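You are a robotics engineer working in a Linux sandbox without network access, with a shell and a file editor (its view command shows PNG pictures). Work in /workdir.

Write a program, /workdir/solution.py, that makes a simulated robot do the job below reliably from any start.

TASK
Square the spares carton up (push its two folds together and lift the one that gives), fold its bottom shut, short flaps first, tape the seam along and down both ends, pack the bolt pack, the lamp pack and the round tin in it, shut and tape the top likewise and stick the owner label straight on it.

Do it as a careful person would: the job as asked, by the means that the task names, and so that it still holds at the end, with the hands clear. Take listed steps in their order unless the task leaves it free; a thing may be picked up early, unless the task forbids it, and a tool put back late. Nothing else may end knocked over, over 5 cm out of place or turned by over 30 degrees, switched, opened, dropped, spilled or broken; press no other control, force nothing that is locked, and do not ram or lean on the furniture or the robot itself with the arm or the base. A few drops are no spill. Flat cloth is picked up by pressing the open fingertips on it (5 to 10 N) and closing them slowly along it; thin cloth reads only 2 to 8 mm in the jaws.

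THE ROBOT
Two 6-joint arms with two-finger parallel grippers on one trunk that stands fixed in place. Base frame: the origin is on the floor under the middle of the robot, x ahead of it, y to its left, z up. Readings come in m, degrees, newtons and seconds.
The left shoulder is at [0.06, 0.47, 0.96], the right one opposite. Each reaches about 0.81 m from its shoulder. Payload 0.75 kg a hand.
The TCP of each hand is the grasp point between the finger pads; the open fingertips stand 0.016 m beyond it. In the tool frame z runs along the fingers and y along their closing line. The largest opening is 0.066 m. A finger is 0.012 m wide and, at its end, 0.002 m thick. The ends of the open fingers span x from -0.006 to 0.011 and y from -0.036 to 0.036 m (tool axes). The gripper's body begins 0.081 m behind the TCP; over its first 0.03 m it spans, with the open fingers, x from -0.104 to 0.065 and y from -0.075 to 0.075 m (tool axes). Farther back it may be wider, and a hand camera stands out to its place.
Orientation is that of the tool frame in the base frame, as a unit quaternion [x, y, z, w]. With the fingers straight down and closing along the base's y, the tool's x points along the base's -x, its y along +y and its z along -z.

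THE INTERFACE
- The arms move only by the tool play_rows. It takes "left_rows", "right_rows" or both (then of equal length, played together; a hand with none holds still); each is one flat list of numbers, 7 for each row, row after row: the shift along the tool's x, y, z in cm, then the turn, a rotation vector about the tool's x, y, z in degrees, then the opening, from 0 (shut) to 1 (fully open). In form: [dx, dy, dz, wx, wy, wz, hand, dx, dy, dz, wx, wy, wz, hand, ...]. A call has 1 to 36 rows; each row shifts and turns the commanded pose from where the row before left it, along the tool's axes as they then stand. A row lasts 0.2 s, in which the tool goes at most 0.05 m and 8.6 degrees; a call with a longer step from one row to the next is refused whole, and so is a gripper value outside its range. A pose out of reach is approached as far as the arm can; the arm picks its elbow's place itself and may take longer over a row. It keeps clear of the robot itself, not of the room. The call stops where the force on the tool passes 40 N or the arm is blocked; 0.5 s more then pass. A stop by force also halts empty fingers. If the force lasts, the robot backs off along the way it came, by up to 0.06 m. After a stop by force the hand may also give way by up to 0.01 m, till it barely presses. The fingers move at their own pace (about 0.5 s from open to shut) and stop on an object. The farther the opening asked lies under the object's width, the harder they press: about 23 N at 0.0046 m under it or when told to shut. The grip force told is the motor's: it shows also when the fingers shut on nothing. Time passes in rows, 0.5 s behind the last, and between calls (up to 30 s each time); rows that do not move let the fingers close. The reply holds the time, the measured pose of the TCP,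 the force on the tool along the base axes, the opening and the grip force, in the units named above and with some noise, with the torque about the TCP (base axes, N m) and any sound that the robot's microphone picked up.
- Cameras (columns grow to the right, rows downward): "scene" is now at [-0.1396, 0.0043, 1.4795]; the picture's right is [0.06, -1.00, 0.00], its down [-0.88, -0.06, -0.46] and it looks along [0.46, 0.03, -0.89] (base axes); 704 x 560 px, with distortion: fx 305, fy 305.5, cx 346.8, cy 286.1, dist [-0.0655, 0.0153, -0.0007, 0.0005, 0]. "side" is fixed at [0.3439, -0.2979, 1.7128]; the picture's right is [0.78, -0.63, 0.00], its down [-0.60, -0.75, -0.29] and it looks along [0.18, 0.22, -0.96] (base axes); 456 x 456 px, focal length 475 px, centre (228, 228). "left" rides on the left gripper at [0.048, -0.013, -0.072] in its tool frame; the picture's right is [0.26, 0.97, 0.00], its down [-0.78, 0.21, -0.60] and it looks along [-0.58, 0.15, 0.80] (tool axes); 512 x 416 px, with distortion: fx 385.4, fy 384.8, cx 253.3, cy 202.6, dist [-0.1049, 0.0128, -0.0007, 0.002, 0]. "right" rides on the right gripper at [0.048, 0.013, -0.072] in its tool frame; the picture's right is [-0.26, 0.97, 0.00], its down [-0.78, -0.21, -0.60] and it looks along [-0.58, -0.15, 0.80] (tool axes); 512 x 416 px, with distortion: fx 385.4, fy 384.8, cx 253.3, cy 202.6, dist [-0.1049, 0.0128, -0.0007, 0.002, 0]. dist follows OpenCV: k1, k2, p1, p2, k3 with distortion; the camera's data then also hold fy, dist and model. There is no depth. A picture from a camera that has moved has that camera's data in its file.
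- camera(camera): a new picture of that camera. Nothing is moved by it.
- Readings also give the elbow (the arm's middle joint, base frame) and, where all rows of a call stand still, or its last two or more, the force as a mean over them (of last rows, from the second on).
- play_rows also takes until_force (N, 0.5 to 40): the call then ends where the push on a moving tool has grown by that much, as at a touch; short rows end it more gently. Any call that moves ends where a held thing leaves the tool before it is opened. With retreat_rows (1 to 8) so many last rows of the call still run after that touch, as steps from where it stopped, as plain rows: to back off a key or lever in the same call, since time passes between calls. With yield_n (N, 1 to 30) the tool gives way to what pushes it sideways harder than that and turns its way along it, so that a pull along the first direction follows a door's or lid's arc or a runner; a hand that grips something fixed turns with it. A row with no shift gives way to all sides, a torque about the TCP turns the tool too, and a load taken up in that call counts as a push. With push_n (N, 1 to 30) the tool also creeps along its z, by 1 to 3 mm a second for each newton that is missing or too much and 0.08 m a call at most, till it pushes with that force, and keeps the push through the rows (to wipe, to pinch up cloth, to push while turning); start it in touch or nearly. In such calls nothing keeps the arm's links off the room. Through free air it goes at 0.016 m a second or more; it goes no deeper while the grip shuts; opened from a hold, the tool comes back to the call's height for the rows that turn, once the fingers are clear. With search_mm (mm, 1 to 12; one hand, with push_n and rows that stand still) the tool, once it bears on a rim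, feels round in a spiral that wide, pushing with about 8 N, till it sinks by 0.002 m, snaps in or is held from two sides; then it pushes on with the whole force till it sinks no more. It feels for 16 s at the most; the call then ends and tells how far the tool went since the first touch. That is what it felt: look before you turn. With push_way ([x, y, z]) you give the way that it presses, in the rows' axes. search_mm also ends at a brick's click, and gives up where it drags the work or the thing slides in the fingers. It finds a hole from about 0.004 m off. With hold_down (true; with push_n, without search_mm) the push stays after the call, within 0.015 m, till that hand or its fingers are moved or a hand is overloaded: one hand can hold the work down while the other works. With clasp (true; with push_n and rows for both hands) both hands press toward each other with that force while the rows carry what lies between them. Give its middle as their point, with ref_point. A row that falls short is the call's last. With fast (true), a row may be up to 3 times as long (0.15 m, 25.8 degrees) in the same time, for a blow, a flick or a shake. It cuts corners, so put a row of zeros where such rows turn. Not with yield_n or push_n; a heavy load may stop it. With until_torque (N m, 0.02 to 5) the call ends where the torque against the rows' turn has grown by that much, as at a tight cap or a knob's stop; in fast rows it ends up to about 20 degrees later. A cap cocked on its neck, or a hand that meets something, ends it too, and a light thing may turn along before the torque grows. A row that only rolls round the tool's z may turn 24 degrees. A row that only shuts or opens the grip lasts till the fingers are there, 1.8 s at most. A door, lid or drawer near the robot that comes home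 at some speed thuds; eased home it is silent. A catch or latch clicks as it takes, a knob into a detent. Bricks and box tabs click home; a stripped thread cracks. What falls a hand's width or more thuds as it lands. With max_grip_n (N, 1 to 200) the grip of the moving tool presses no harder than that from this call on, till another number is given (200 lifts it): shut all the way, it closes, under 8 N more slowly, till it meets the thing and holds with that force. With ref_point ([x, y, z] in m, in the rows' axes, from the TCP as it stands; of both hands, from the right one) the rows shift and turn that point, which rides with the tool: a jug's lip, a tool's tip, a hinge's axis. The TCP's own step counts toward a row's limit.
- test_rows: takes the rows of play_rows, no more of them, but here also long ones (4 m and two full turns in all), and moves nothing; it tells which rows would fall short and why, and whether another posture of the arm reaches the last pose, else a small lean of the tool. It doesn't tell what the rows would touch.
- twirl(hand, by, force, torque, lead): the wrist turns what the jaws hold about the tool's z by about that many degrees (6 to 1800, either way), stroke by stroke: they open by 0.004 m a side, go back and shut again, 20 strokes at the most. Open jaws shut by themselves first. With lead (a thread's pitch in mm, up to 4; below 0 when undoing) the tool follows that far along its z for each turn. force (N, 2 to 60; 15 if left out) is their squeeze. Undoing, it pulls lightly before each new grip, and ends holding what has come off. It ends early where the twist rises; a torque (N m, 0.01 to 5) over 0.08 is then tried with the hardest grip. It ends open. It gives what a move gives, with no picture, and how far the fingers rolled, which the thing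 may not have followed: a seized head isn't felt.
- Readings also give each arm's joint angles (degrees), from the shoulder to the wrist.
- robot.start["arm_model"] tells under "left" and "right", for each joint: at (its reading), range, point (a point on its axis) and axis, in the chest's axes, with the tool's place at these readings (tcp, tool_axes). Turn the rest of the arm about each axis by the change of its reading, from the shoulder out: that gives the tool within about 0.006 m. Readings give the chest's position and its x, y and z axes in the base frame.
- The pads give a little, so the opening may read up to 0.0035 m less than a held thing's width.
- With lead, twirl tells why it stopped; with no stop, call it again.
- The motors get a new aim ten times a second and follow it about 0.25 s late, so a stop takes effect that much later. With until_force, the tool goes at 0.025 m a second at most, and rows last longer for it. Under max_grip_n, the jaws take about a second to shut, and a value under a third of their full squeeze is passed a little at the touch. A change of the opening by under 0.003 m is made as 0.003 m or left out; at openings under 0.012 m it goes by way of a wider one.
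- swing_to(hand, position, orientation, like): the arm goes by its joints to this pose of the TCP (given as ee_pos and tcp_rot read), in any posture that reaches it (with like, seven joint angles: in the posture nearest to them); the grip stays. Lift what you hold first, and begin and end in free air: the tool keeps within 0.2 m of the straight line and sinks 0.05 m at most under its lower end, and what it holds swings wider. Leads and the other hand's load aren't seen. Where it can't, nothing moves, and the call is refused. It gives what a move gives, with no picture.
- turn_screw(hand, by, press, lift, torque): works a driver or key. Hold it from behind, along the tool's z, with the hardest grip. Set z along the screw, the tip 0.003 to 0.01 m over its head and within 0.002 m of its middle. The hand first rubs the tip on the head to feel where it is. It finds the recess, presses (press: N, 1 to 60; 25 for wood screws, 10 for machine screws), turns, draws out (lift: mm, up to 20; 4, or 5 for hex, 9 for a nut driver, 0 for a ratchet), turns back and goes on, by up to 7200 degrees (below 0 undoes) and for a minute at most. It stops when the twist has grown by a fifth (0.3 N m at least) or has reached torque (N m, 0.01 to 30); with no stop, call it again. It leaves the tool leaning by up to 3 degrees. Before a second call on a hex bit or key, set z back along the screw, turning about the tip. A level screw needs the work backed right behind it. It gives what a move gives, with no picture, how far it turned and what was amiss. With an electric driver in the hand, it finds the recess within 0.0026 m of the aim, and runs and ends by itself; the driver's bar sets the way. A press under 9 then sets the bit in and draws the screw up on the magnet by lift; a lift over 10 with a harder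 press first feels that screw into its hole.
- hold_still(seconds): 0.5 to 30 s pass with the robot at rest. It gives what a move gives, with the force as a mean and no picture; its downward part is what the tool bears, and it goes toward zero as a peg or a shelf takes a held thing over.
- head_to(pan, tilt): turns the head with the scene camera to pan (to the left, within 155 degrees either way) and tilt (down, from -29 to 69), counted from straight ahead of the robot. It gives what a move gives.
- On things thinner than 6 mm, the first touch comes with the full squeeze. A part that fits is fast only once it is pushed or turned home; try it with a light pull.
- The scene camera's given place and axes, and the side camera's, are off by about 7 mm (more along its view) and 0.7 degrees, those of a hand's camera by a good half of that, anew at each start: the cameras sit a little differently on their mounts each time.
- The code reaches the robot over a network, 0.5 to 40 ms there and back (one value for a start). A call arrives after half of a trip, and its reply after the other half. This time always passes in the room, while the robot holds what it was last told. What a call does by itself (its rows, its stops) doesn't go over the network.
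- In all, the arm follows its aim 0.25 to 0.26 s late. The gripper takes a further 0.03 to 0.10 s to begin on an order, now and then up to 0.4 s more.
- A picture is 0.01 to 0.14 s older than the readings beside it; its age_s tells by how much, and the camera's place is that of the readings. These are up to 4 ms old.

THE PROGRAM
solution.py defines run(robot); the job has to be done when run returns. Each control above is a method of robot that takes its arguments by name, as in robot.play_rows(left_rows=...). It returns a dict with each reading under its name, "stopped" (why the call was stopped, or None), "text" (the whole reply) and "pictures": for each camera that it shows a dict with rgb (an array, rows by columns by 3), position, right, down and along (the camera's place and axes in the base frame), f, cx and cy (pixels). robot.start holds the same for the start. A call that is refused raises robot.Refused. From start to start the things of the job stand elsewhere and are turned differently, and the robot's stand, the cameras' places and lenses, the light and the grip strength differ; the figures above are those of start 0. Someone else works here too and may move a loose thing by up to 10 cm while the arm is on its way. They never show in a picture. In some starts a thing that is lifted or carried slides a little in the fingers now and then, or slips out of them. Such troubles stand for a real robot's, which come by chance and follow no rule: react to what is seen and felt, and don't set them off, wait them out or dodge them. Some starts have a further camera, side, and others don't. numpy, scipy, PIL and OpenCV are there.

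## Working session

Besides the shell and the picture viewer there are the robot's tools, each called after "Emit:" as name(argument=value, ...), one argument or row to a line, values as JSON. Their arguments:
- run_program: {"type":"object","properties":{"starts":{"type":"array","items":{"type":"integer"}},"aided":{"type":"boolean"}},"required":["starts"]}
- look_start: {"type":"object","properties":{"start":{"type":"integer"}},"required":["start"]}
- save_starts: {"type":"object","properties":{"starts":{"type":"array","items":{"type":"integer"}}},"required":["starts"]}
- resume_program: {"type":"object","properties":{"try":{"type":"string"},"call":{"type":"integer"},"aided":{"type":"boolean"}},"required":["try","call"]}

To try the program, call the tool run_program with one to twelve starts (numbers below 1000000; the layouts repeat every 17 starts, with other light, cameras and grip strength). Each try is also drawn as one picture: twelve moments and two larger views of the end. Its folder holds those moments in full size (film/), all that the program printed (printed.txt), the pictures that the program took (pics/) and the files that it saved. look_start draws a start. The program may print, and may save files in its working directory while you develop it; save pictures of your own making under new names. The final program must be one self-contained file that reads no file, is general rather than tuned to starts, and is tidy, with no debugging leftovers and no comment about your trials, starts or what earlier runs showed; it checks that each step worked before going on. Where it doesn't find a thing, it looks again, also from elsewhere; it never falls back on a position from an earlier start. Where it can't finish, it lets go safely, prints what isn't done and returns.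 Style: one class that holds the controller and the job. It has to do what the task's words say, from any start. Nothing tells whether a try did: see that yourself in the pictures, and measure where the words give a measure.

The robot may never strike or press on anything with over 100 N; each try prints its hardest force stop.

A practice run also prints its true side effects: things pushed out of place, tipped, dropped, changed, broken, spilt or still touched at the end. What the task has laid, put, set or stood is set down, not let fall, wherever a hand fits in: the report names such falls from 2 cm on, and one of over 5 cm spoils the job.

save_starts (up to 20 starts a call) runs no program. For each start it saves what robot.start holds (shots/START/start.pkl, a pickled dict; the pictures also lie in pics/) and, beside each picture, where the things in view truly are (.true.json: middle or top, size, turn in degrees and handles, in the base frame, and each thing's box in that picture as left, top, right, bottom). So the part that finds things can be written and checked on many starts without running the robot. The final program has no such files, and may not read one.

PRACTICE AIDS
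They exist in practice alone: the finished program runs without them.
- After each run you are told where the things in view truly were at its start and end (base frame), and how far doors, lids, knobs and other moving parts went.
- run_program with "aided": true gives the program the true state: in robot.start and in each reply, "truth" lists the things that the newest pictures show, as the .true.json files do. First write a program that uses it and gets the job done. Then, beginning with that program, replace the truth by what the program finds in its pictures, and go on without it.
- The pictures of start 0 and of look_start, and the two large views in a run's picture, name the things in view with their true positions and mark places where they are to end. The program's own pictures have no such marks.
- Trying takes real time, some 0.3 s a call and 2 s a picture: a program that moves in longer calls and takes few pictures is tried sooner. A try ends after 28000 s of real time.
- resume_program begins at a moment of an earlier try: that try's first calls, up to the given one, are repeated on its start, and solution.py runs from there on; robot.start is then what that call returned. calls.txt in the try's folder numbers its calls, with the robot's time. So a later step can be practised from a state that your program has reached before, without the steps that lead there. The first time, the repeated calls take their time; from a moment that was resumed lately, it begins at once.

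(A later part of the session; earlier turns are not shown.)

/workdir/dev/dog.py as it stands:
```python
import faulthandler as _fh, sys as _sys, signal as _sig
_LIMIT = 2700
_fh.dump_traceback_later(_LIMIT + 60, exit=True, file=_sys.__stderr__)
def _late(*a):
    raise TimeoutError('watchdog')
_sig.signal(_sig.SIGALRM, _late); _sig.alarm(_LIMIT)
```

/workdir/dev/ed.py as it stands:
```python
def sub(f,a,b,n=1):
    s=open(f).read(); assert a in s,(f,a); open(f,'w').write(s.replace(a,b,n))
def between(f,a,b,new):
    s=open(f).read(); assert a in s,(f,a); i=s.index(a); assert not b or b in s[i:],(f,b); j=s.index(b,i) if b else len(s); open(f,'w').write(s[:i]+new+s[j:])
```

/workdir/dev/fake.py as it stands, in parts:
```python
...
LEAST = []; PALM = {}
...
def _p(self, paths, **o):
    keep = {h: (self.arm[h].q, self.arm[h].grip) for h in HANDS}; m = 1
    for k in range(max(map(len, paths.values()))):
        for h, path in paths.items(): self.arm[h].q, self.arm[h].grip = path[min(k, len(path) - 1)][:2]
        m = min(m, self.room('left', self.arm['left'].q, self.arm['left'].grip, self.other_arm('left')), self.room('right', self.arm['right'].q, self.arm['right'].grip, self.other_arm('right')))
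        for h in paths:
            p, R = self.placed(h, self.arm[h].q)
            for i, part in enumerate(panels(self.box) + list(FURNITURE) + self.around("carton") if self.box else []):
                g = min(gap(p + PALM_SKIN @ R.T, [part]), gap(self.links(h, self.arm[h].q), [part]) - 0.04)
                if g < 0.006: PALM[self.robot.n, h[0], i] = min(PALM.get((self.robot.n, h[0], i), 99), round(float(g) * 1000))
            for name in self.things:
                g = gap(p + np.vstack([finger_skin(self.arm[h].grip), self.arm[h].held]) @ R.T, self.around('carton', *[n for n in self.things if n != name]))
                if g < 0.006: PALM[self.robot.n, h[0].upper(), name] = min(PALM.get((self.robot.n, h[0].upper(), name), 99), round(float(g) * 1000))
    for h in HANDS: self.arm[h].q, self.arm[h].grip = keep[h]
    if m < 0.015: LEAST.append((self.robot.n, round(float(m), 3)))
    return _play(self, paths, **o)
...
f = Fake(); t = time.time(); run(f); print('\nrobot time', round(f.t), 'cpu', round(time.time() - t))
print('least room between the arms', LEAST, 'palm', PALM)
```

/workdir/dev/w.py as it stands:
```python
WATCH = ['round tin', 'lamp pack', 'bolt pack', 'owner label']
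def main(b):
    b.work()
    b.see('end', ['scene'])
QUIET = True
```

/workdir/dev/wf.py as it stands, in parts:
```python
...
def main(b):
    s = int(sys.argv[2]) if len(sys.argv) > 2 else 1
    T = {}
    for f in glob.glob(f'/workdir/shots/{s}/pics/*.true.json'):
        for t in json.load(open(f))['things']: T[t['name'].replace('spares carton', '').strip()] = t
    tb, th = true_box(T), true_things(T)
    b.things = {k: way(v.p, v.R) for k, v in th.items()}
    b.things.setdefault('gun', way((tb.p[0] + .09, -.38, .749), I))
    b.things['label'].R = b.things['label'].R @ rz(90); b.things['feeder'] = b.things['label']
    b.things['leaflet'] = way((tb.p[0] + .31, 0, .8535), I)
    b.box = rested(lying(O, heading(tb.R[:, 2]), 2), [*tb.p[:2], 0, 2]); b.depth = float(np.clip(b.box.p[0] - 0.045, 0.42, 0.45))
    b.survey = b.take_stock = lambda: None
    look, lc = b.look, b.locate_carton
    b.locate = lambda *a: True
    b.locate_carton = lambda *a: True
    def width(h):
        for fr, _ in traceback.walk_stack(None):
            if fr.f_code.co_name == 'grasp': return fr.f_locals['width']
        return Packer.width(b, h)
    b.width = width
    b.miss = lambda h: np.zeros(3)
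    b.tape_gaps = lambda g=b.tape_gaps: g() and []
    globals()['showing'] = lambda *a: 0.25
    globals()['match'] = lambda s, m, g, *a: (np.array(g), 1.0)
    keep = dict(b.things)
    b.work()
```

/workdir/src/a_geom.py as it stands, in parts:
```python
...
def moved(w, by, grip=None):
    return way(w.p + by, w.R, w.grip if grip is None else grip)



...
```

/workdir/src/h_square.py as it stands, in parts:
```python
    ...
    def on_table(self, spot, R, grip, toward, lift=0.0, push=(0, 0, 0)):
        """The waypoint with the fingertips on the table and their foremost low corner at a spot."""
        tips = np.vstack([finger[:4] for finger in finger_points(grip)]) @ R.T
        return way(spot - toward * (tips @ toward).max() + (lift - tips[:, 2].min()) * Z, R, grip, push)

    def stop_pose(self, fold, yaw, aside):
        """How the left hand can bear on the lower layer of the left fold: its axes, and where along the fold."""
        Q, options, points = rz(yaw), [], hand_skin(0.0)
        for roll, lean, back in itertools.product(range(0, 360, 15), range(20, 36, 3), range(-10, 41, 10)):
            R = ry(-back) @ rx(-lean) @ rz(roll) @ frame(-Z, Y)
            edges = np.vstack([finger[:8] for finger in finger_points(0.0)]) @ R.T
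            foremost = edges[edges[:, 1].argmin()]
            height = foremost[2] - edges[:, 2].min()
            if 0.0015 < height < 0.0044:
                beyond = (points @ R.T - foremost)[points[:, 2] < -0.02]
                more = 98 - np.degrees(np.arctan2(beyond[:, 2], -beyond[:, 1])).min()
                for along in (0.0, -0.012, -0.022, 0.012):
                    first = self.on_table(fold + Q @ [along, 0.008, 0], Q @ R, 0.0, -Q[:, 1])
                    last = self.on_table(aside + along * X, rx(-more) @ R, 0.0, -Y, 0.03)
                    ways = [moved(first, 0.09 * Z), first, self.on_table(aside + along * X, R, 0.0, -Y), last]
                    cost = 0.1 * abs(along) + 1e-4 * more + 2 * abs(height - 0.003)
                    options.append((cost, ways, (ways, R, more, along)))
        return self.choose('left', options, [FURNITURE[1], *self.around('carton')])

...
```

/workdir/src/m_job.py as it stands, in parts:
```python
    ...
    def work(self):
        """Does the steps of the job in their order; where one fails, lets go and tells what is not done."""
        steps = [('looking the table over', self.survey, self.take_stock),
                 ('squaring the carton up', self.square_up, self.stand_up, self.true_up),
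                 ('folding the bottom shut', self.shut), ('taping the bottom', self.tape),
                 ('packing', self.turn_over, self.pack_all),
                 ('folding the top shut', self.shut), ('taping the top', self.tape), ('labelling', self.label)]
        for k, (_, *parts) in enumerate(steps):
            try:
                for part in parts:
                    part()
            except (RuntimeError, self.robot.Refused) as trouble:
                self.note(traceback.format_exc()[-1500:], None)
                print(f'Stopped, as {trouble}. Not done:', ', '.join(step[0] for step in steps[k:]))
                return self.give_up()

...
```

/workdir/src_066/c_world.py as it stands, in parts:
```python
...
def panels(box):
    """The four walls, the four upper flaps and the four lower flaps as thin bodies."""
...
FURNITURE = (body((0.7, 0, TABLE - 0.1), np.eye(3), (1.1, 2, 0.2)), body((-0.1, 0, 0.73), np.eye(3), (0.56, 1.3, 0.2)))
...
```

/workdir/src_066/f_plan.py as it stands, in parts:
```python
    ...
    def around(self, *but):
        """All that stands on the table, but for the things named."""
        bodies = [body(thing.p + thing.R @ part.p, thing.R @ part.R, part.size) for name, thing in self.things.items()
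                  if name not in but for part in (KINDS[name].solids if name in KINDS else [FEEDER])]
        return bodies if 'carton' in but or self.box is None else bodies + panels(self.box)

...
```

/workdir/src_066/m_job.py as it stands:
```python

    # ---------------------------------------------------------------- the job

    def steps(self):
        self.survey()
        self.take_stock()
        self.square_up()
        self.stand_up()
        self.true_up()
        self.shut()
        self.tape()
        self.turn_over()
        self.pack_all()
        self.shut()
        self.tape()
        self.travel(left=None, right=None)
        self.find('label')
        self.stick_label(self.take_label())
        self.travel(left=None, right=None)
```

```bash
cd /workdir; sed -i 's/lambda \*a: True/lambda *a, **k: True/' dev/wf.py; sed -i 's/except (RuntimeError, self.robot.Refused) as trouble:/except Exception as trouble:/' src/m_job.py; ./mk dev/wf.py; nproc; for s in 0 1 2 3 4 5 6 7 8 9 10 11 12 13 14 15 16; do echo $s; done | timeout 570 xargs -P 4 -I{} sh -c 'OMP_NUM_THREADS=1 python3 dev/fake.py q {} > /tmp/f{}.txt 2>&1'; for s in $(seq 0 16); do echo "== $s"; grep -E "Stopped|Error|least room|robot time" /tmp/f$s.txt | sed 's/.*Stopped/Stopped/' | cut -c1-700; done
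```

```text
2
== 0
    raise RuntimeError('the tape does not cover the seam and both ends')
RuntimeError: the tape does not cover the seam and both ends
Stopped, as the tape does not cover the seam and both ends. Not done: taping the bottom, packing, folding the top shut, taping the top, labelling
robot time 351 cpu 34
least room between the arms [] palm {(41, 'l', 8): -2, (41, 'l', 0): 4, (42, 'l', 8): -2, (43, 'l', 8): -2, (68, 'l', 5): 6, (68, 'r', 5): 6, (68, 'l', 4): 0, (68, 'r', 6): 0, (69, 'l', 4): 3, (69, 'l', 5): 6, (69, 'r', 5): 6, (69, 'r', 6): 3, (84, 'r', 5): 0, (86, 'l', 7): -2, (89, 'r', 5): 1, (92, 'l', 7): 1, (98, 'R', 'gun'): -12, (99, 'R', 'gun'): 4, (100, 'R', 'gun'): 4, (107, 'R', 'gun'): -12, (108, 'R', 'gun'): 4, (109, 'R', 'gun'): 4, (116, 'R', 'gun'): -12, (117, 'R', 'gun'): 4, (118, 'R', 'gun'): 4, (125, 'R', 'gun'): -12, (126, 'R', 'gun'): 4, (127, 'R', 'gun'): 4, (138, 'R', 'gun'): -12, (139, 'R', 'gun'): 4, (140, 'R', 'gun'): 4, (147, 'R', 'gun'): -12, (148, 'R', 'gun'): 4, (14
== 1
    raise RuntimeError('the tape does not cover the seam and both ends')
RuntimeError: the tape does not cover the seam and both ends
Stopped, as the tape does not cover the seam and both ends. Not done: taping the bottom, packing, folding the top shut, taping the top, labelling
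robot time 363 cpu 47
least room between the arms [] palm {(46, 'l', 8): -2, (46, 'l', 0): -2, (47, 'l', 0): -2, (47, 'l', 8): -2, (48, 'l', 8): -2, (48, 'l', 0): 3, (73, 'l', 5): 6, (73, 'r', 5): 6, (73, 'l', 4): 0, (73, 'r', 6): 0, (74, 'l', 4): 3, (74, 'r', 5): 6, (74, 'r', 6): 3, (74, 'l', 5): 6, (89, 'r', 5): 0, (91, 'l', 7): -2, (94, 'r', 5): 1, (97, 'l', 7): 1, (103, 'R', 'gun'): -12, (104, 'R', 'gun'): 4, (105, 'R', 'gun'): 4, (112, 'R', 'gun'): -12, (113, 'R', 'gun'): 4, (114, 'R', 'gun'): 4, (121, 'R', 'gun'): -12, (122, 'R', 'gun'): 4, (123, 'R', 'gun'): 4, (130, 'R', 'gun'): -12, (131, 'R', 'gun'): 4, (132, 'R', 'gun'): 4, (143, 'R', 'gun'): -12, (144, 'R', 'gun'): 4, (145, 'R', 'gun'): 4, (152, 'R', 
== 2
    raise RuntimeError('the tape does not cover the seam and both ends')
RuntimeError: the tape does not cover the seam and both ends
Stopped, as the tape does not cover the seam and both ends. Not done: taping the bottom, packing, folding the top shut, taping the top, labelling
robot time 357 cpu 62
least room between the arms [] palm {(46, 'l', 16): 4, (46, 'l', 17): 5, (46, 'l', 8): -2, (46, 'l', 0): -1, (46, 'l', 1): -2, (46, 'l', 9): -2, (47, 'l', 0): -1, (47, 'l', 1): -1, (47, 'l', 8): -2, (47, 'l', 9): -2, (48, 'l', 8): -2, (48, 'l', 16): 3, (48, 'l', 18): 3, (49, 'l', 16): 3, (49, 'l', 18): 3, (73, 'l', 5): 6, (73, 'r', 5): 6, (73, 'l', 4): 0, (73, 'r', 6): 0, (74, 'l', 4): 3, (74, 'l', 5): 6, (74, 'r', 5): 6, (74, 'r', 6): 3, (89, 'r', 5): 0, (91, 'l', 7): -2, (94, 'r', 5): 1, (97, 'l', 7): 1, (103, 'R', 'gun'): -12, (104, 'R', 'gun'): 3, (105, 'R', 'gun'): 3, (112, 'R', 'gun'): -12, (113, 'R', 'gun'): 3, (114, 'R', 'gun'): 3, (121, 'R', 'gun'): -12, (122, 'R', 'gun'): 3, (123, 
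== 3
    raise RuntimeError('the tape does not cover the seam and both ends')
RuntimeError: the tape does not cover the seam and both ends
Stopped, as the tape does not cover the seam and both ends. Not done: taping the bottom, packing, folding the top shut, taping the top, labelling
robot time 359 cpu 59
least room between the arms [] palm {(46, 'l', 8): -2, (46, 'l', 0): -2, (47, 'l', 8): -2, (48, 'l', 8): -2, (73, 'l', 5): 6, (73, 'r', 5): 6, (73, 'l', 4): 0, (73, 'r', 6): 0, (74, 'l', 4): 3, (74, 'l', 5): 6, (74, 'r', 5): 6, (74, 'r', 6): 3, (89, 'r', 5): 0, (91, 'l', 7): -2, (94, 'r', 5): 1, (97, 'l', 7): 1, (103, 'R', 'gun'): -12, (104, 'R', 'gun'): 3, (105, 'R', 'gun'): 3, (112, 'R', 'gun'): -12, (113, 'R', 'gun'): 3, (114, 'R', 'gun'): 3, (121, 'R', 'gun'): -12, (122, 'R', 'gun'): 3, (123, 'R', 'gun'): 3, (130, 'R', 'gun'): -12, (131, 'R', 'gun'): 3, (132, 'R', 'gun'): 3, (143, 'R', 'gun'): -12, (144, 'R', 'gun'): 3, (145, 'R', 'gun'): 3, (152, 'R', 'gun'): -12, (153, 'R', 'gun'): 3, 
== 4
    raise RuntimeError('the tape does not cover the seam and both ends')
RuntimeError: the tape does not cover the seam and both ends
Stopped, as the tape does not cover the seam and both ends. Not done: taping the bottom, packing, folding the top shut, taping the top, labelling
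robot time 362 cpu 42
least room between the arms [] palm {(46, 'l', 0): -2, (46, 'l', 8): -2, (46, 'l', 1): 0, (46, 'l', 9): 0, (47, 'l', 0): -2, (47, 'l', 1): -2, (47, 'l', 8): -2, (47, 'l', 9): -2, (48, 'l', 8): 3, (73, 'r', 5): 6, (73, 'l', 5): 6, (73, 'l', 4): 0, (73, 'r', 6): 0, (74, 'l', 4): 3, (74, 'l', 5): 6, (74, 'r', 5): 6, (74, 'r', 6): 3, (89, 'r', 5): 0, (91, 'l', 7): -2, (94, 'r', 5): 1, (97, 'l', 7): 1, (103, 'R', 'gun'): -12, (104, 'R', 'gun'): 4, (105, 'R', 'gun'): 4, (112, 'R', 'gun'): -12, (113, 'R', 'gun'): 4, (114, 'R', 'gun'): 4, (121, 'R', 'gun'): -12, (122, 'R', 'gun'): 4, (123, 'R', 'gun'): 4, (130, 'R', 'gun'): -12, (131, 'R', 'gun'): 4, (132, 'R', 'gun'): 4, (143, 'R', 'gun'): -12, (14
== 5
    raise RuntimeError('the tape does not cover the seam and both ends')
RuntimeError: the tape does not cover the seam and both ends
Stopped, as the tape does not cover the seam and both ends. Not done: taping the bottom, packing, folding the top shut, taping the top, labelling
robot time 358 cpu 56
least room between the arms [] palm {(46, 'l', 8): -2, (47, 'l', 8): -2, (73, 'r', 5): 6, (73, 'l', 5): 6, (73, 'l', 4): 0, (73, 'r', 6): 0, (74, 'l', 4): 3, (74, 'l', 5): 6, (74, 'r', 6): 3, (74, 'r', 5): 6, (89, 'r', 5): 0, (91, 'l', 7): -2, (94, 'r', 5): 1, (97, 'l', 7): 1, (103, 'R', 'gun'): -12, (104, 'R', 'gun'): 3, (105, 'R', 'gun'): 3, (112, 'R', 'gun'): -12, (113, 'R', 'gun'): 3, (114, 'R', 'gun'): 3, (121, 'R', 'gun'): -12, (122, 'R', 'gun'): 3, (123, 'R', 'gun'): 3, (130, 'R', 'gun'): -12, (131, 'R', 'gun'): 3, (132, 'R', 'gun'): 3, (143, 'R', 'gun'): -12, (144, 'R', 'gun'): 3, (145, 'R', 'gun'): 3, (152, 'R', 'gun'): -12, (153, 'R', 'gun'): 3, (154, 'R', 'gun'): 3, (161, 'R', 'gu
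== 6
    raise RuntimeError('the tape does not cover the seam and both ends')
RuntimeError: the tape does not cover the seam and both ends
Stopped, as the tape does not cover the seam and both ends. Not done: taping the bottom, packing, folding the top shut, taping the top, labelling
robot time 358 cpu 42
least room between the arms [] palm {(46, 'l', 8): -2, (46, 'l', 0): -2, (47, 'l', 0): -2, (47, 'l', 8): -2, (48, 'l', 0): 3, (48, 'l', 8): -2, (48, 'l', 19): 3, (48, 'l', 20): -10, (48, 'l', 14): -4, (49, 'l', 14): -4, (49, 'l', 19): 6, (49, 'l', 20): -10, (73, 'r', 5): 6, (73, 'l', 5): 6, (73, 'l', 4): 0, (73, 'r', 6): 0, (74, 'l', 4): 3, (74, 'l', 5): 6, (74, 'r', 5): 6, (74, 'r', 6): 3, (89, 'r', 5): 0, (91, 'l', 7): -2, (94, 'r', 5): 1, (97, 'l', 7): 1, (101, 'R', 'gun'): 4, (103, 'R', 'gun'): -12, (104, 'R', 'gun'): 2, (105, 'R', 'gun'): 2, (110, 'R', 'gun'): 4, (112, 'R', 'gun'): -12, (113, 'R', 'gun'): 2, (114, 'R', 'gun'): 2, (119, 'R', 'gun'): 4, (121, 'R', 'gun'): -12, (122, 'R', 
== 7
    raise RuntimeError('the tape does not cover the seam and both ends')
RuntimeError: the tape does not cover the seam and both ends
Stopped, as the tape does not cover the seam and both ends. Not done: taping the bottom, packing, folding the top shut, taping the top, labelling
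robot time 362 cpu 190
least room between the arms [] palm {(46, 'l', 8): -2, (46, 'l', 0): -1, (47, 'l', 8): -2, (48, 'l', 20): -3, (49, 'l', 20): -3, (73, 'r', 5): 6, (73, 'l', 5): 6, (73, 'l', 4): 0, (73, 'r', 6): 0, (74, 'l', 4): 3, (74, 'r', 5): 6, (74, 'r', 6): 3, (89, 'r', 5): 0, (91, 'l', 7): -2, (94, 'r', 5): 1, (97, 'l', 7): 1, (103, 'R', 'gun'): -12, (104, 'R', 'gun'): 4, (105, 'R', 'gun'): 4, (112, 'R', 'gun'): -12, (113, 'R', 'gun'): 4, (114, 'R', 'gun'): 4, (121, 'R', 'gun'): -12, (122, 'R', 'gun'): 4, (123, 'R', 'gun'): 4, (130, 'R', 'gun'): -12, (131, 'R', 'gun'): 4, (132, 'R', 'gun'): 4, (143, 'R', 'gun'): -12, (144, 'R', 'gun'): 4, (145, 'R', 'gun'): 4, (152, 'R', 'gun'): -12, (153, 'R', 'gun'): 
== 8
    raise RuntimeError('the tape does not cover the seam and both ends')
RuntimeError: the tape does not cover the seam and both ends
Stopped, as the tape does not cover the seam and both ends. Not done: taping the bottom, packing, folding the top shut, taping the top, labelling
robot time 349 cpu 31
least room between the arms [] palm {(41, 'l', 8): -2, (41, 'l', 0): -2, (42, 'l', 0): -2, (42, 'l', 8): -2, (43, 'l', 20): 4, (44, 'l', 20): 3, (68, 'r', 5): 6, (68, 'l', 5): 6, (68, 'l', 4): 0, (68, 'r', 6): 0, (69, 'l', 4): 3, (69, 'l', 5): 6, (69, 'r', 5): 6, (69, 'r', 6): 3, (84, 'r', 5): 0, (86, 'l', 7): -2, (89, 'r', 5): 1, (92, 'l', 7): 1, (98, 'R', 'gun'): -12, (99, 'R', 'gun'): 4, (100, 'R', 'gun'): 4, (107, 'R', 'gun'): -12, (108, 'R', 'gun'): 4, (109, 'R', 'gun'): 4, (116, 'R', 'gun'): -12, (117, 'R', 'gun'): 4, (118, 'R', 'gun'): 4, (125, 'R', 'gun'): -12, (126, 'R', 'gun'): 4, (127, 'R', 'gun'): 4, (138, 'R', 'gun'): -12, (139, 'R', 'gun'): 4, (140, 'R', 'gun'): 4, (147, 'R', '
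== 9
    raise RuntimeError('the tape does not cover the seam and both ends')
RuntimeError: the tape does not cover the seam and both ends
Stopped, as the tape does not cover the seam and both ends. Not done: taping the bottom, packing, folding the top shut, taping the top, labelling
robot time 359 cpu 94
least room between the arms [] palm {(46, 'l', 8): -2, (46, 'l', 0): -2, (46, 'l', 1): -1, (47, 'l', 0): -2, (47, 'l', 1): -2, (47, 'l', 8): -2, (48, 'l', 0): -2, (48, 'l', 1): 2, (48, 'l', 8): -2, (73, 'l', 5): 6, (73, 'r', 5): 6, (73, 'l', 4): 0, (73, 'r', 6): 0, (74, 'l', 4): 3, (74, 'r', 5): 6, (74, 'r', 6): 3, (74, 'l', 5): 6, (89, 'r', 5): 0, (91, 'l', 7): -2, (94, 'r', 5): 1, (97, 'l', 7): 1, (103, 'R', 'gun'): -12, (104, 'R', 'gun'): 3, (105, 'R', 'gun'): 3, (112, 'R', 'gun'): -12, (113, 'R', 'gun'): 3, (114, 'R', 'gun'): 3, (121, 'R', 'gun'): -12, (122, 'R', 'gun'): 3, (123, 'R', 'gun'): 3, (130, 'R', 'gun'): -12, (131, 'R', 'gun'): 3, (132, 'R', 'gun'): 3, (143, 'R', 'gun'): -12, (
== 10
    raise RuntimeError('the tape does not cover the seam and both ends')
RuntimeError: the tape does not cover the seam and both ends
Stopped, as the tape does not cover the seam and both ends. Not done: taping the bottom, packing, folding the top shut, taping the top, labelling
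robot time 350 cpu 26
least room between the arms [] palm {(41, 'l', 8): -2, (41, 'l', 0): -2, (41, 'l', 1): -1, (41, 'l', 4): -1, (42, 'l', 0): -2, (42, 'l', 1): -1, (42, 'l', 4): 2, (42, 'l', 8): -2, (43, 'l', 0): -2, (43, 'l', 8): -2, (68, 'r', 5): 6, (68, 'l', 5): 6, (68, 'l', 4): 0, (68, 'r', 6): 0, (69, 'l', 4): 3, (69, 'l', 5): 6, (69, 'r', 5): 6, (69, 'r', 6): 3, (84, 'r', 5): 0, (86, 'l', 7): -2, (89, 'r', 5): 1, (92, 'l', 7): 1, (98, 'R', 'gun'): -12, (99, 'R', 'gun'): 4, (100, 'R', 'gun'): 4, (107, 'R', 'gun'): -12, (108, 'R', 'gun'): 4, (109, 'R', 'gun'): 4, (116, 'R', 'gun'): -12, (117, 'R', 'gun'): 4, (118, 'R', 'gun'): 4, (125, 'R', 'gun'): -12, (126, 'R', 'gun'): 4, (127, 'R', 'gun'): 4, (138, 'R'
== 11
    raise RuntimeError('the tape does not cover the seam and both ends')
RuntimeError: the tape does not cover the seam and both ends
Stopped, as the tape does not cover the seam and both ends. Not done: taping the bottom, packing, folding the top shut, taping the top, labelling
robot time 361 cpu 28
least room between the arms [] palm {(40, 'l', 12): 1, (41, 'l', 12): 4, (42, 'l', 12): 3, (43, 'l', 12): 3, (44, 'l', 12): 3, (46, 'l', 8): -2, (73, 'r', 5): 6, (73, 'l', 4): 0, (73, 'l', 5): 6, (73, 'r', 6): 0, (74, 'l', 4): 3, (74, 'l', 5): 6, (74, 'r', 6): 3, (74, 'r', 5): 6, (89, 'r', 5): 0, (91, 'l', 7): -2, (94, 'r', 5): 1, (97, 'l', 7): 1, (101, 'R', 'gun'): 2, (103, 'R', 'gun'): -12, (104, 'R', 'gun'): 0, (105, 'R', 'gun'): 1, (110, 'R', 'gun'): 2, (112, 'R', 'gun'): -12, (113, 'R', 'gun'): 0, (114, 'R', 'gun'): 1, (119, 'R', 'gun'): 2, (121, 'R', 'gun'): -12, (122, 'R', 'gun'): 0, (123, 'R', 'gun'): 1, (128, 'R', 'gun'): 2, (130, 'R', 'gun'): -12, (131, 'R', 'gun'): 0, (132, 'R', '
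== 12
    raise RuntimeError('the tape does not cover the seam and both ends')
RuntimeError: the tape does not cover the seam and both ends
Stopped, as the tape does not cover the seam and both ends. Not done: taping the bottom, packing, folding the top shut, taping the top, labelling
robot time 363 cpu 57
least room between the arms [] palm {(40, 'l', 12): 2, (42, 'l', 12): 4, (43, 'l', 12): 4, (44, 'l', 12): 4, (46, 'l', 8): -2, (46, 'l', 0): -2, (46, 'l', 11): 4, (46, 'l', 1): -2, (47, 'l', 0): -2, (47, 'l', 1): -2, (47, 'l', 8): -2, (48, 'l', 0): -2, (48, 'l', 1): -2, (48, 'l', 8): -2, (48, 'l', 11): 4, (73, 'r', 5): 6, (73, 'l', 5): 6, (73, 'l', 4): 0, (73, 'r', 6): 0, (74, 'l', 4): 3, (74, 'l', 5): 6, (74, 'r', 5): 6, (74, 'r', 6): 3, (89, 'r', 5): 0, (91, 'l', 7): -2, (94, 'r', 5): 1, (97, 'l', 7): 1, (103, 'R', 'gun'): -12, (104, 'R', 'gun'): 4, (105, 'R', 'gun'): 4, (112, 'R', 'gun'): -12, (113, 'R', 'gun'): 4, (114, 'R', 'gun'): 4, (121, 'R', 'gun'): -12, (122, 'R', 'gun'): 4, (123, 
== 13
    raise RuntimeError('the tape does not cover the seam and both ends')
RuntimeError: the tape does not cover the seam and both ends
Stopped, as the tape does not cover the seam and both ends. Not done: taping the bottom, packing, folding the top shut, taping the top, labelling
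robot time 350 cpu 28
least room between the arms [] palm {(41, 'l', 0): -2, (41, 'l', 8): 0, (41, 'l', 1): -2, (41, 'l', 4): -2, (41, 'l', 5): -1, (42, 'l', 0): -2, (42, 'l', 1): -2, (42, 'l', 4): -2, (42, 'l', 5): -2, (43, 'l', 0): -2, (43, 'l', 1): -2, (43, 'l', 4): -2, (43, 'l', 5): -1, (43, 'l', 20): -9, (44, 'l', 20): -9, (68, 'r', 5): 6, (68, 'l', 5): 6, (68, 'l', 4): 0, (68, 'r', 6): 0, (69, 'l', 4): 3, (69, 'l', 5): 6, (69, 'r', 6): 3, (69, 'r', 5): 6, (84, 'r', 5): 0, (86, 'l', 7): -2, (89, 'r', 5): 1, (92, 'l', 7): 1, (98, 'R', 'gun'): -12, (99, 'R', 'gun'): 4, (100, 'R', 'gun'): 4, (107, 'R', 'gun'): -12, (108, 'R', 'gun'): 4, (109, 'R', 'gun'): 4, (116, 'R', 'gun'): -12, (117, 'R', 'gun'): 4, (118, '
== 14
    raise RuntimeError('the tape does not cover the seam and both ends')
RuntimeError: the tape does not cover the seam and both ends
Stopped, as the tape does not cover the seam and both ends. Not done: taping the bottom, packing, folding the top shut, taping the top, labelling
robot time 356 cpu 107
least room between the arms [] palm {(46, 'l', 0): -2, (46, 'l', 8): -2, (46, 'l', 1): -1, (46, 'l', 9): -1, (47, 'l', 0): -2, (47, 'l', 1): 0, (47, 'l', 8): -2, (47, 'l', 9): 1, (73, 'l', 5): 6, (73, 'r', 5): 6, (73, 'l', 4): 0, (73, 'r', 6): 0, (74, 'l', 4): 3, (74, 'l', 5): 6, (74, 'r', 6): 3, (89, 'r', 5): 0, (91, 'l', 7): -2, (94, 'r', 5): 1, (97, 'l', 7): 1, (103, 'R', 'gun'): -12, (104, 'R', 'gun'): 3, (105, 'R', 'gun'): 3, (112, 'R', 'gun'): -12, (113, 'R', 'gun'): 3, (114, 'R', 'gun'): 3, (121, 'R', 'gun'): -12, (122, 'R', 'gun'): 3, (123, 'R', 'gun'): 3, (130, 'R', 'gun'): -12, (131, 'R', 'gun'): 3, (132, 'R', 'gun'): 3, (143, 'R', 'gun'): -12, (144, 'R', 'gun'): 3, (145, 'R', 'gun
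== 15
    raise RuntimeError('the tape does not cover the seam and both ends')
RuntimeError: the tape does not cover the seam and both ends
Stopped, as the tape does not cover the seam and both ends. Not done: taping the bottom, packing, folding the top shut, taping the top, labelling
robot time 357 cpu 93
least room between the arms [] palm {(46, 'l', 0): -2, (46, 'l', 8): -2, (46, 'l', 1): -1, (46, 'l', 9): 1, (47, 'l', 0): -2, (47, 'l', 1): 2, (47, 'l', 8): -2, (47, 'l', 9): 5, (48, 'l', 8): 2, (48, 'l', 0): 4, (73, 'l', 5): 6, (73, 'r', 5): 6, (73, 'l', 4): 0, (73, 'r', 6): 0, (74, 'l', 4): 3, (74, 'l', 5): 6, (74, 'r', 5): 6, (74, 'r', 6): 3, (89, 'r', 5): 0, (91, 'l', 7): -2, (94, 'r', 5): 1, (97, 'l', 7): 1, (103, 'R', 'gun'): -12, (104, 'R', 'gun'): 3, (105, 'R', 'gun'): 3, (112, 'R', 'gun'): -12, (113, 'R', 'gun'): 3, (114, 'R', 'gun'): 3, (121, 'R', 'gun'): -12, (122, 'R', 'gun'): 3, (123, 'R', 'gun'): 3, (130, 'R', 'gun'): -12, (131, 'R', 'gun'): 3, (132, 'R', 'gun'): 3, (143, 'R', 
== 16
    raise RuntimeError('the tape does not cover the seam and both ends')
RuntimeError: the tape does not cover the seam and both ends
Stopped, as the tape does not cover the seam and both ends. Not done: taping the bottom, packing, folding the top shut, taping the top, labelling
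robot time 358 cpu 76
least room between the arms [] palm {(46, 'l', 0): -2, (46, 'l', 8): -2, (46, 'l', 1): -2, (46, 'l', 4): -2, (46, 'l', 5): -1, (47, 'l', 0): -2, (47, 'l', 1): -2, (47, 'l', 4): -2, (47, 'l', 5): 5, (47, 'l', 8): -2, (48, 'l', 0): -2, (48, 'l', 1): -2, (48, 'l', 8): -2, (73, 'r', 5): 6, (73, 'l', 4): 0, (73, 'r', 6): 0, (73, 'l', 5): 6, (74, 'l', 4): 3, (74, 'l', 5): 6, (74, 'r', 5): 6, (74, 'r', 6): 3, (89, 'r', 5): 0, (91, 'l', 7): -2, (94, 'r', 5): 1, (97, 'l', 7): 1, (103, 'R', 'gun'): -12, (104, 'R', 'gun'): 3, (105, 'R', 'gun'): 3, (112, 'R', 'gun'): -12, (113, 'R', 'gun'): 3, (114, 'R', 'gun'): 3, (121, 'R', 'gun'): -12, (122, 'R', 'gun'): 3, (123, 'R', 'gun'): 3, (130, 'R', 'gun'): -1
```

```bash
cd /workdir; python3 - <<'E'
exec(open('dev/ed.py').read())
sub('src/h_square.py',"ways = [moved(first, 0.09 * Z), first, self.on_table(aside + along * X, R, 0.0, -Y), last]",
 "middle = self.on_table(aside + along * X, R, 0.0, -Y)\n                    ways = [moved(first, 0.09 * Z), first, middle, last, moved(middle, 0.07 * Y)]")
sub('dev/wf.py',"""        for fr, _ in traceback.walk_stack(None):
            if fr.f_code.co_name == 'grasp': return fr.f_locals['width']
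""","""        fr = sys._getframe(1)
        if fr.f_code.co_name == 'grasp': return fr.f_locals['width']
""")
f='dev/fake.py'
sub(f,"for i, part in enumerate(panels(self.box) + list(FURNITURE) + self.around(\"carton\") if self.box else []):","for i, part in [('tab', FURNITURE[0]), ('plat', FURNITURE[1])] + [(n[:4], part) for n in self.things for part in self.around('carton', *[m for m in self.things if m != n])]:")
sub(f,"            for name in self.things:","            for name in [n for n in self.things if not (n == 'gun' and h == 'right') and not sys._getframe(2).f_code.co_name in ('grasp', 'take_label')]:")
sub(f,"print('least room between the arms', LEAST, 'palm', PALM)","print('least', LEAST, ' '.join(f'{k[0]}{k[1]}.{k[2][:4]}{v}' for k, v in PALM.items() if v < 3))")
E
cat > dev/all.sh <<'E'
#!/bin/bash
cd /workdir; ./mk dev/wf.py; rm -f /tmp/f[0-9]*.txt
for s in "$@"; do echo $s; done | timeout 1500 xargs -P 2 -I{} sh -c 'OMP_NUM_THREADS=1 python3 dev/fake.py q {} > /tmp/f{}.txt 2>&1'
for s in "$@"; do echo "$s: $(grep -E "Stopped|^[A-Za-z]*Error|least|robot time" /tmp/f$s.txt | sed 's/.*Stopped/Stopped/' | tr '\n' ' ' | cut -c1-420)"; done
E
chmod +x dev/all.sh; dev/all.sh 6 13
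```

```text
6: robot time 562 cpu 41 least [(113, 0.002), (253, 0.002), (291, -0.001)] 279L.labe-10 
13: robot time 554 cpu 18 least [(108, 0.002), (249, 0.002)] 275L.labe-10 
```

```bash
cd /workdir; sed -i 's/_LIMIT = 2700/_LIMIT = 3600/' dev/dog.py; ./mk dev/w.py
```

```text
(no output)
```

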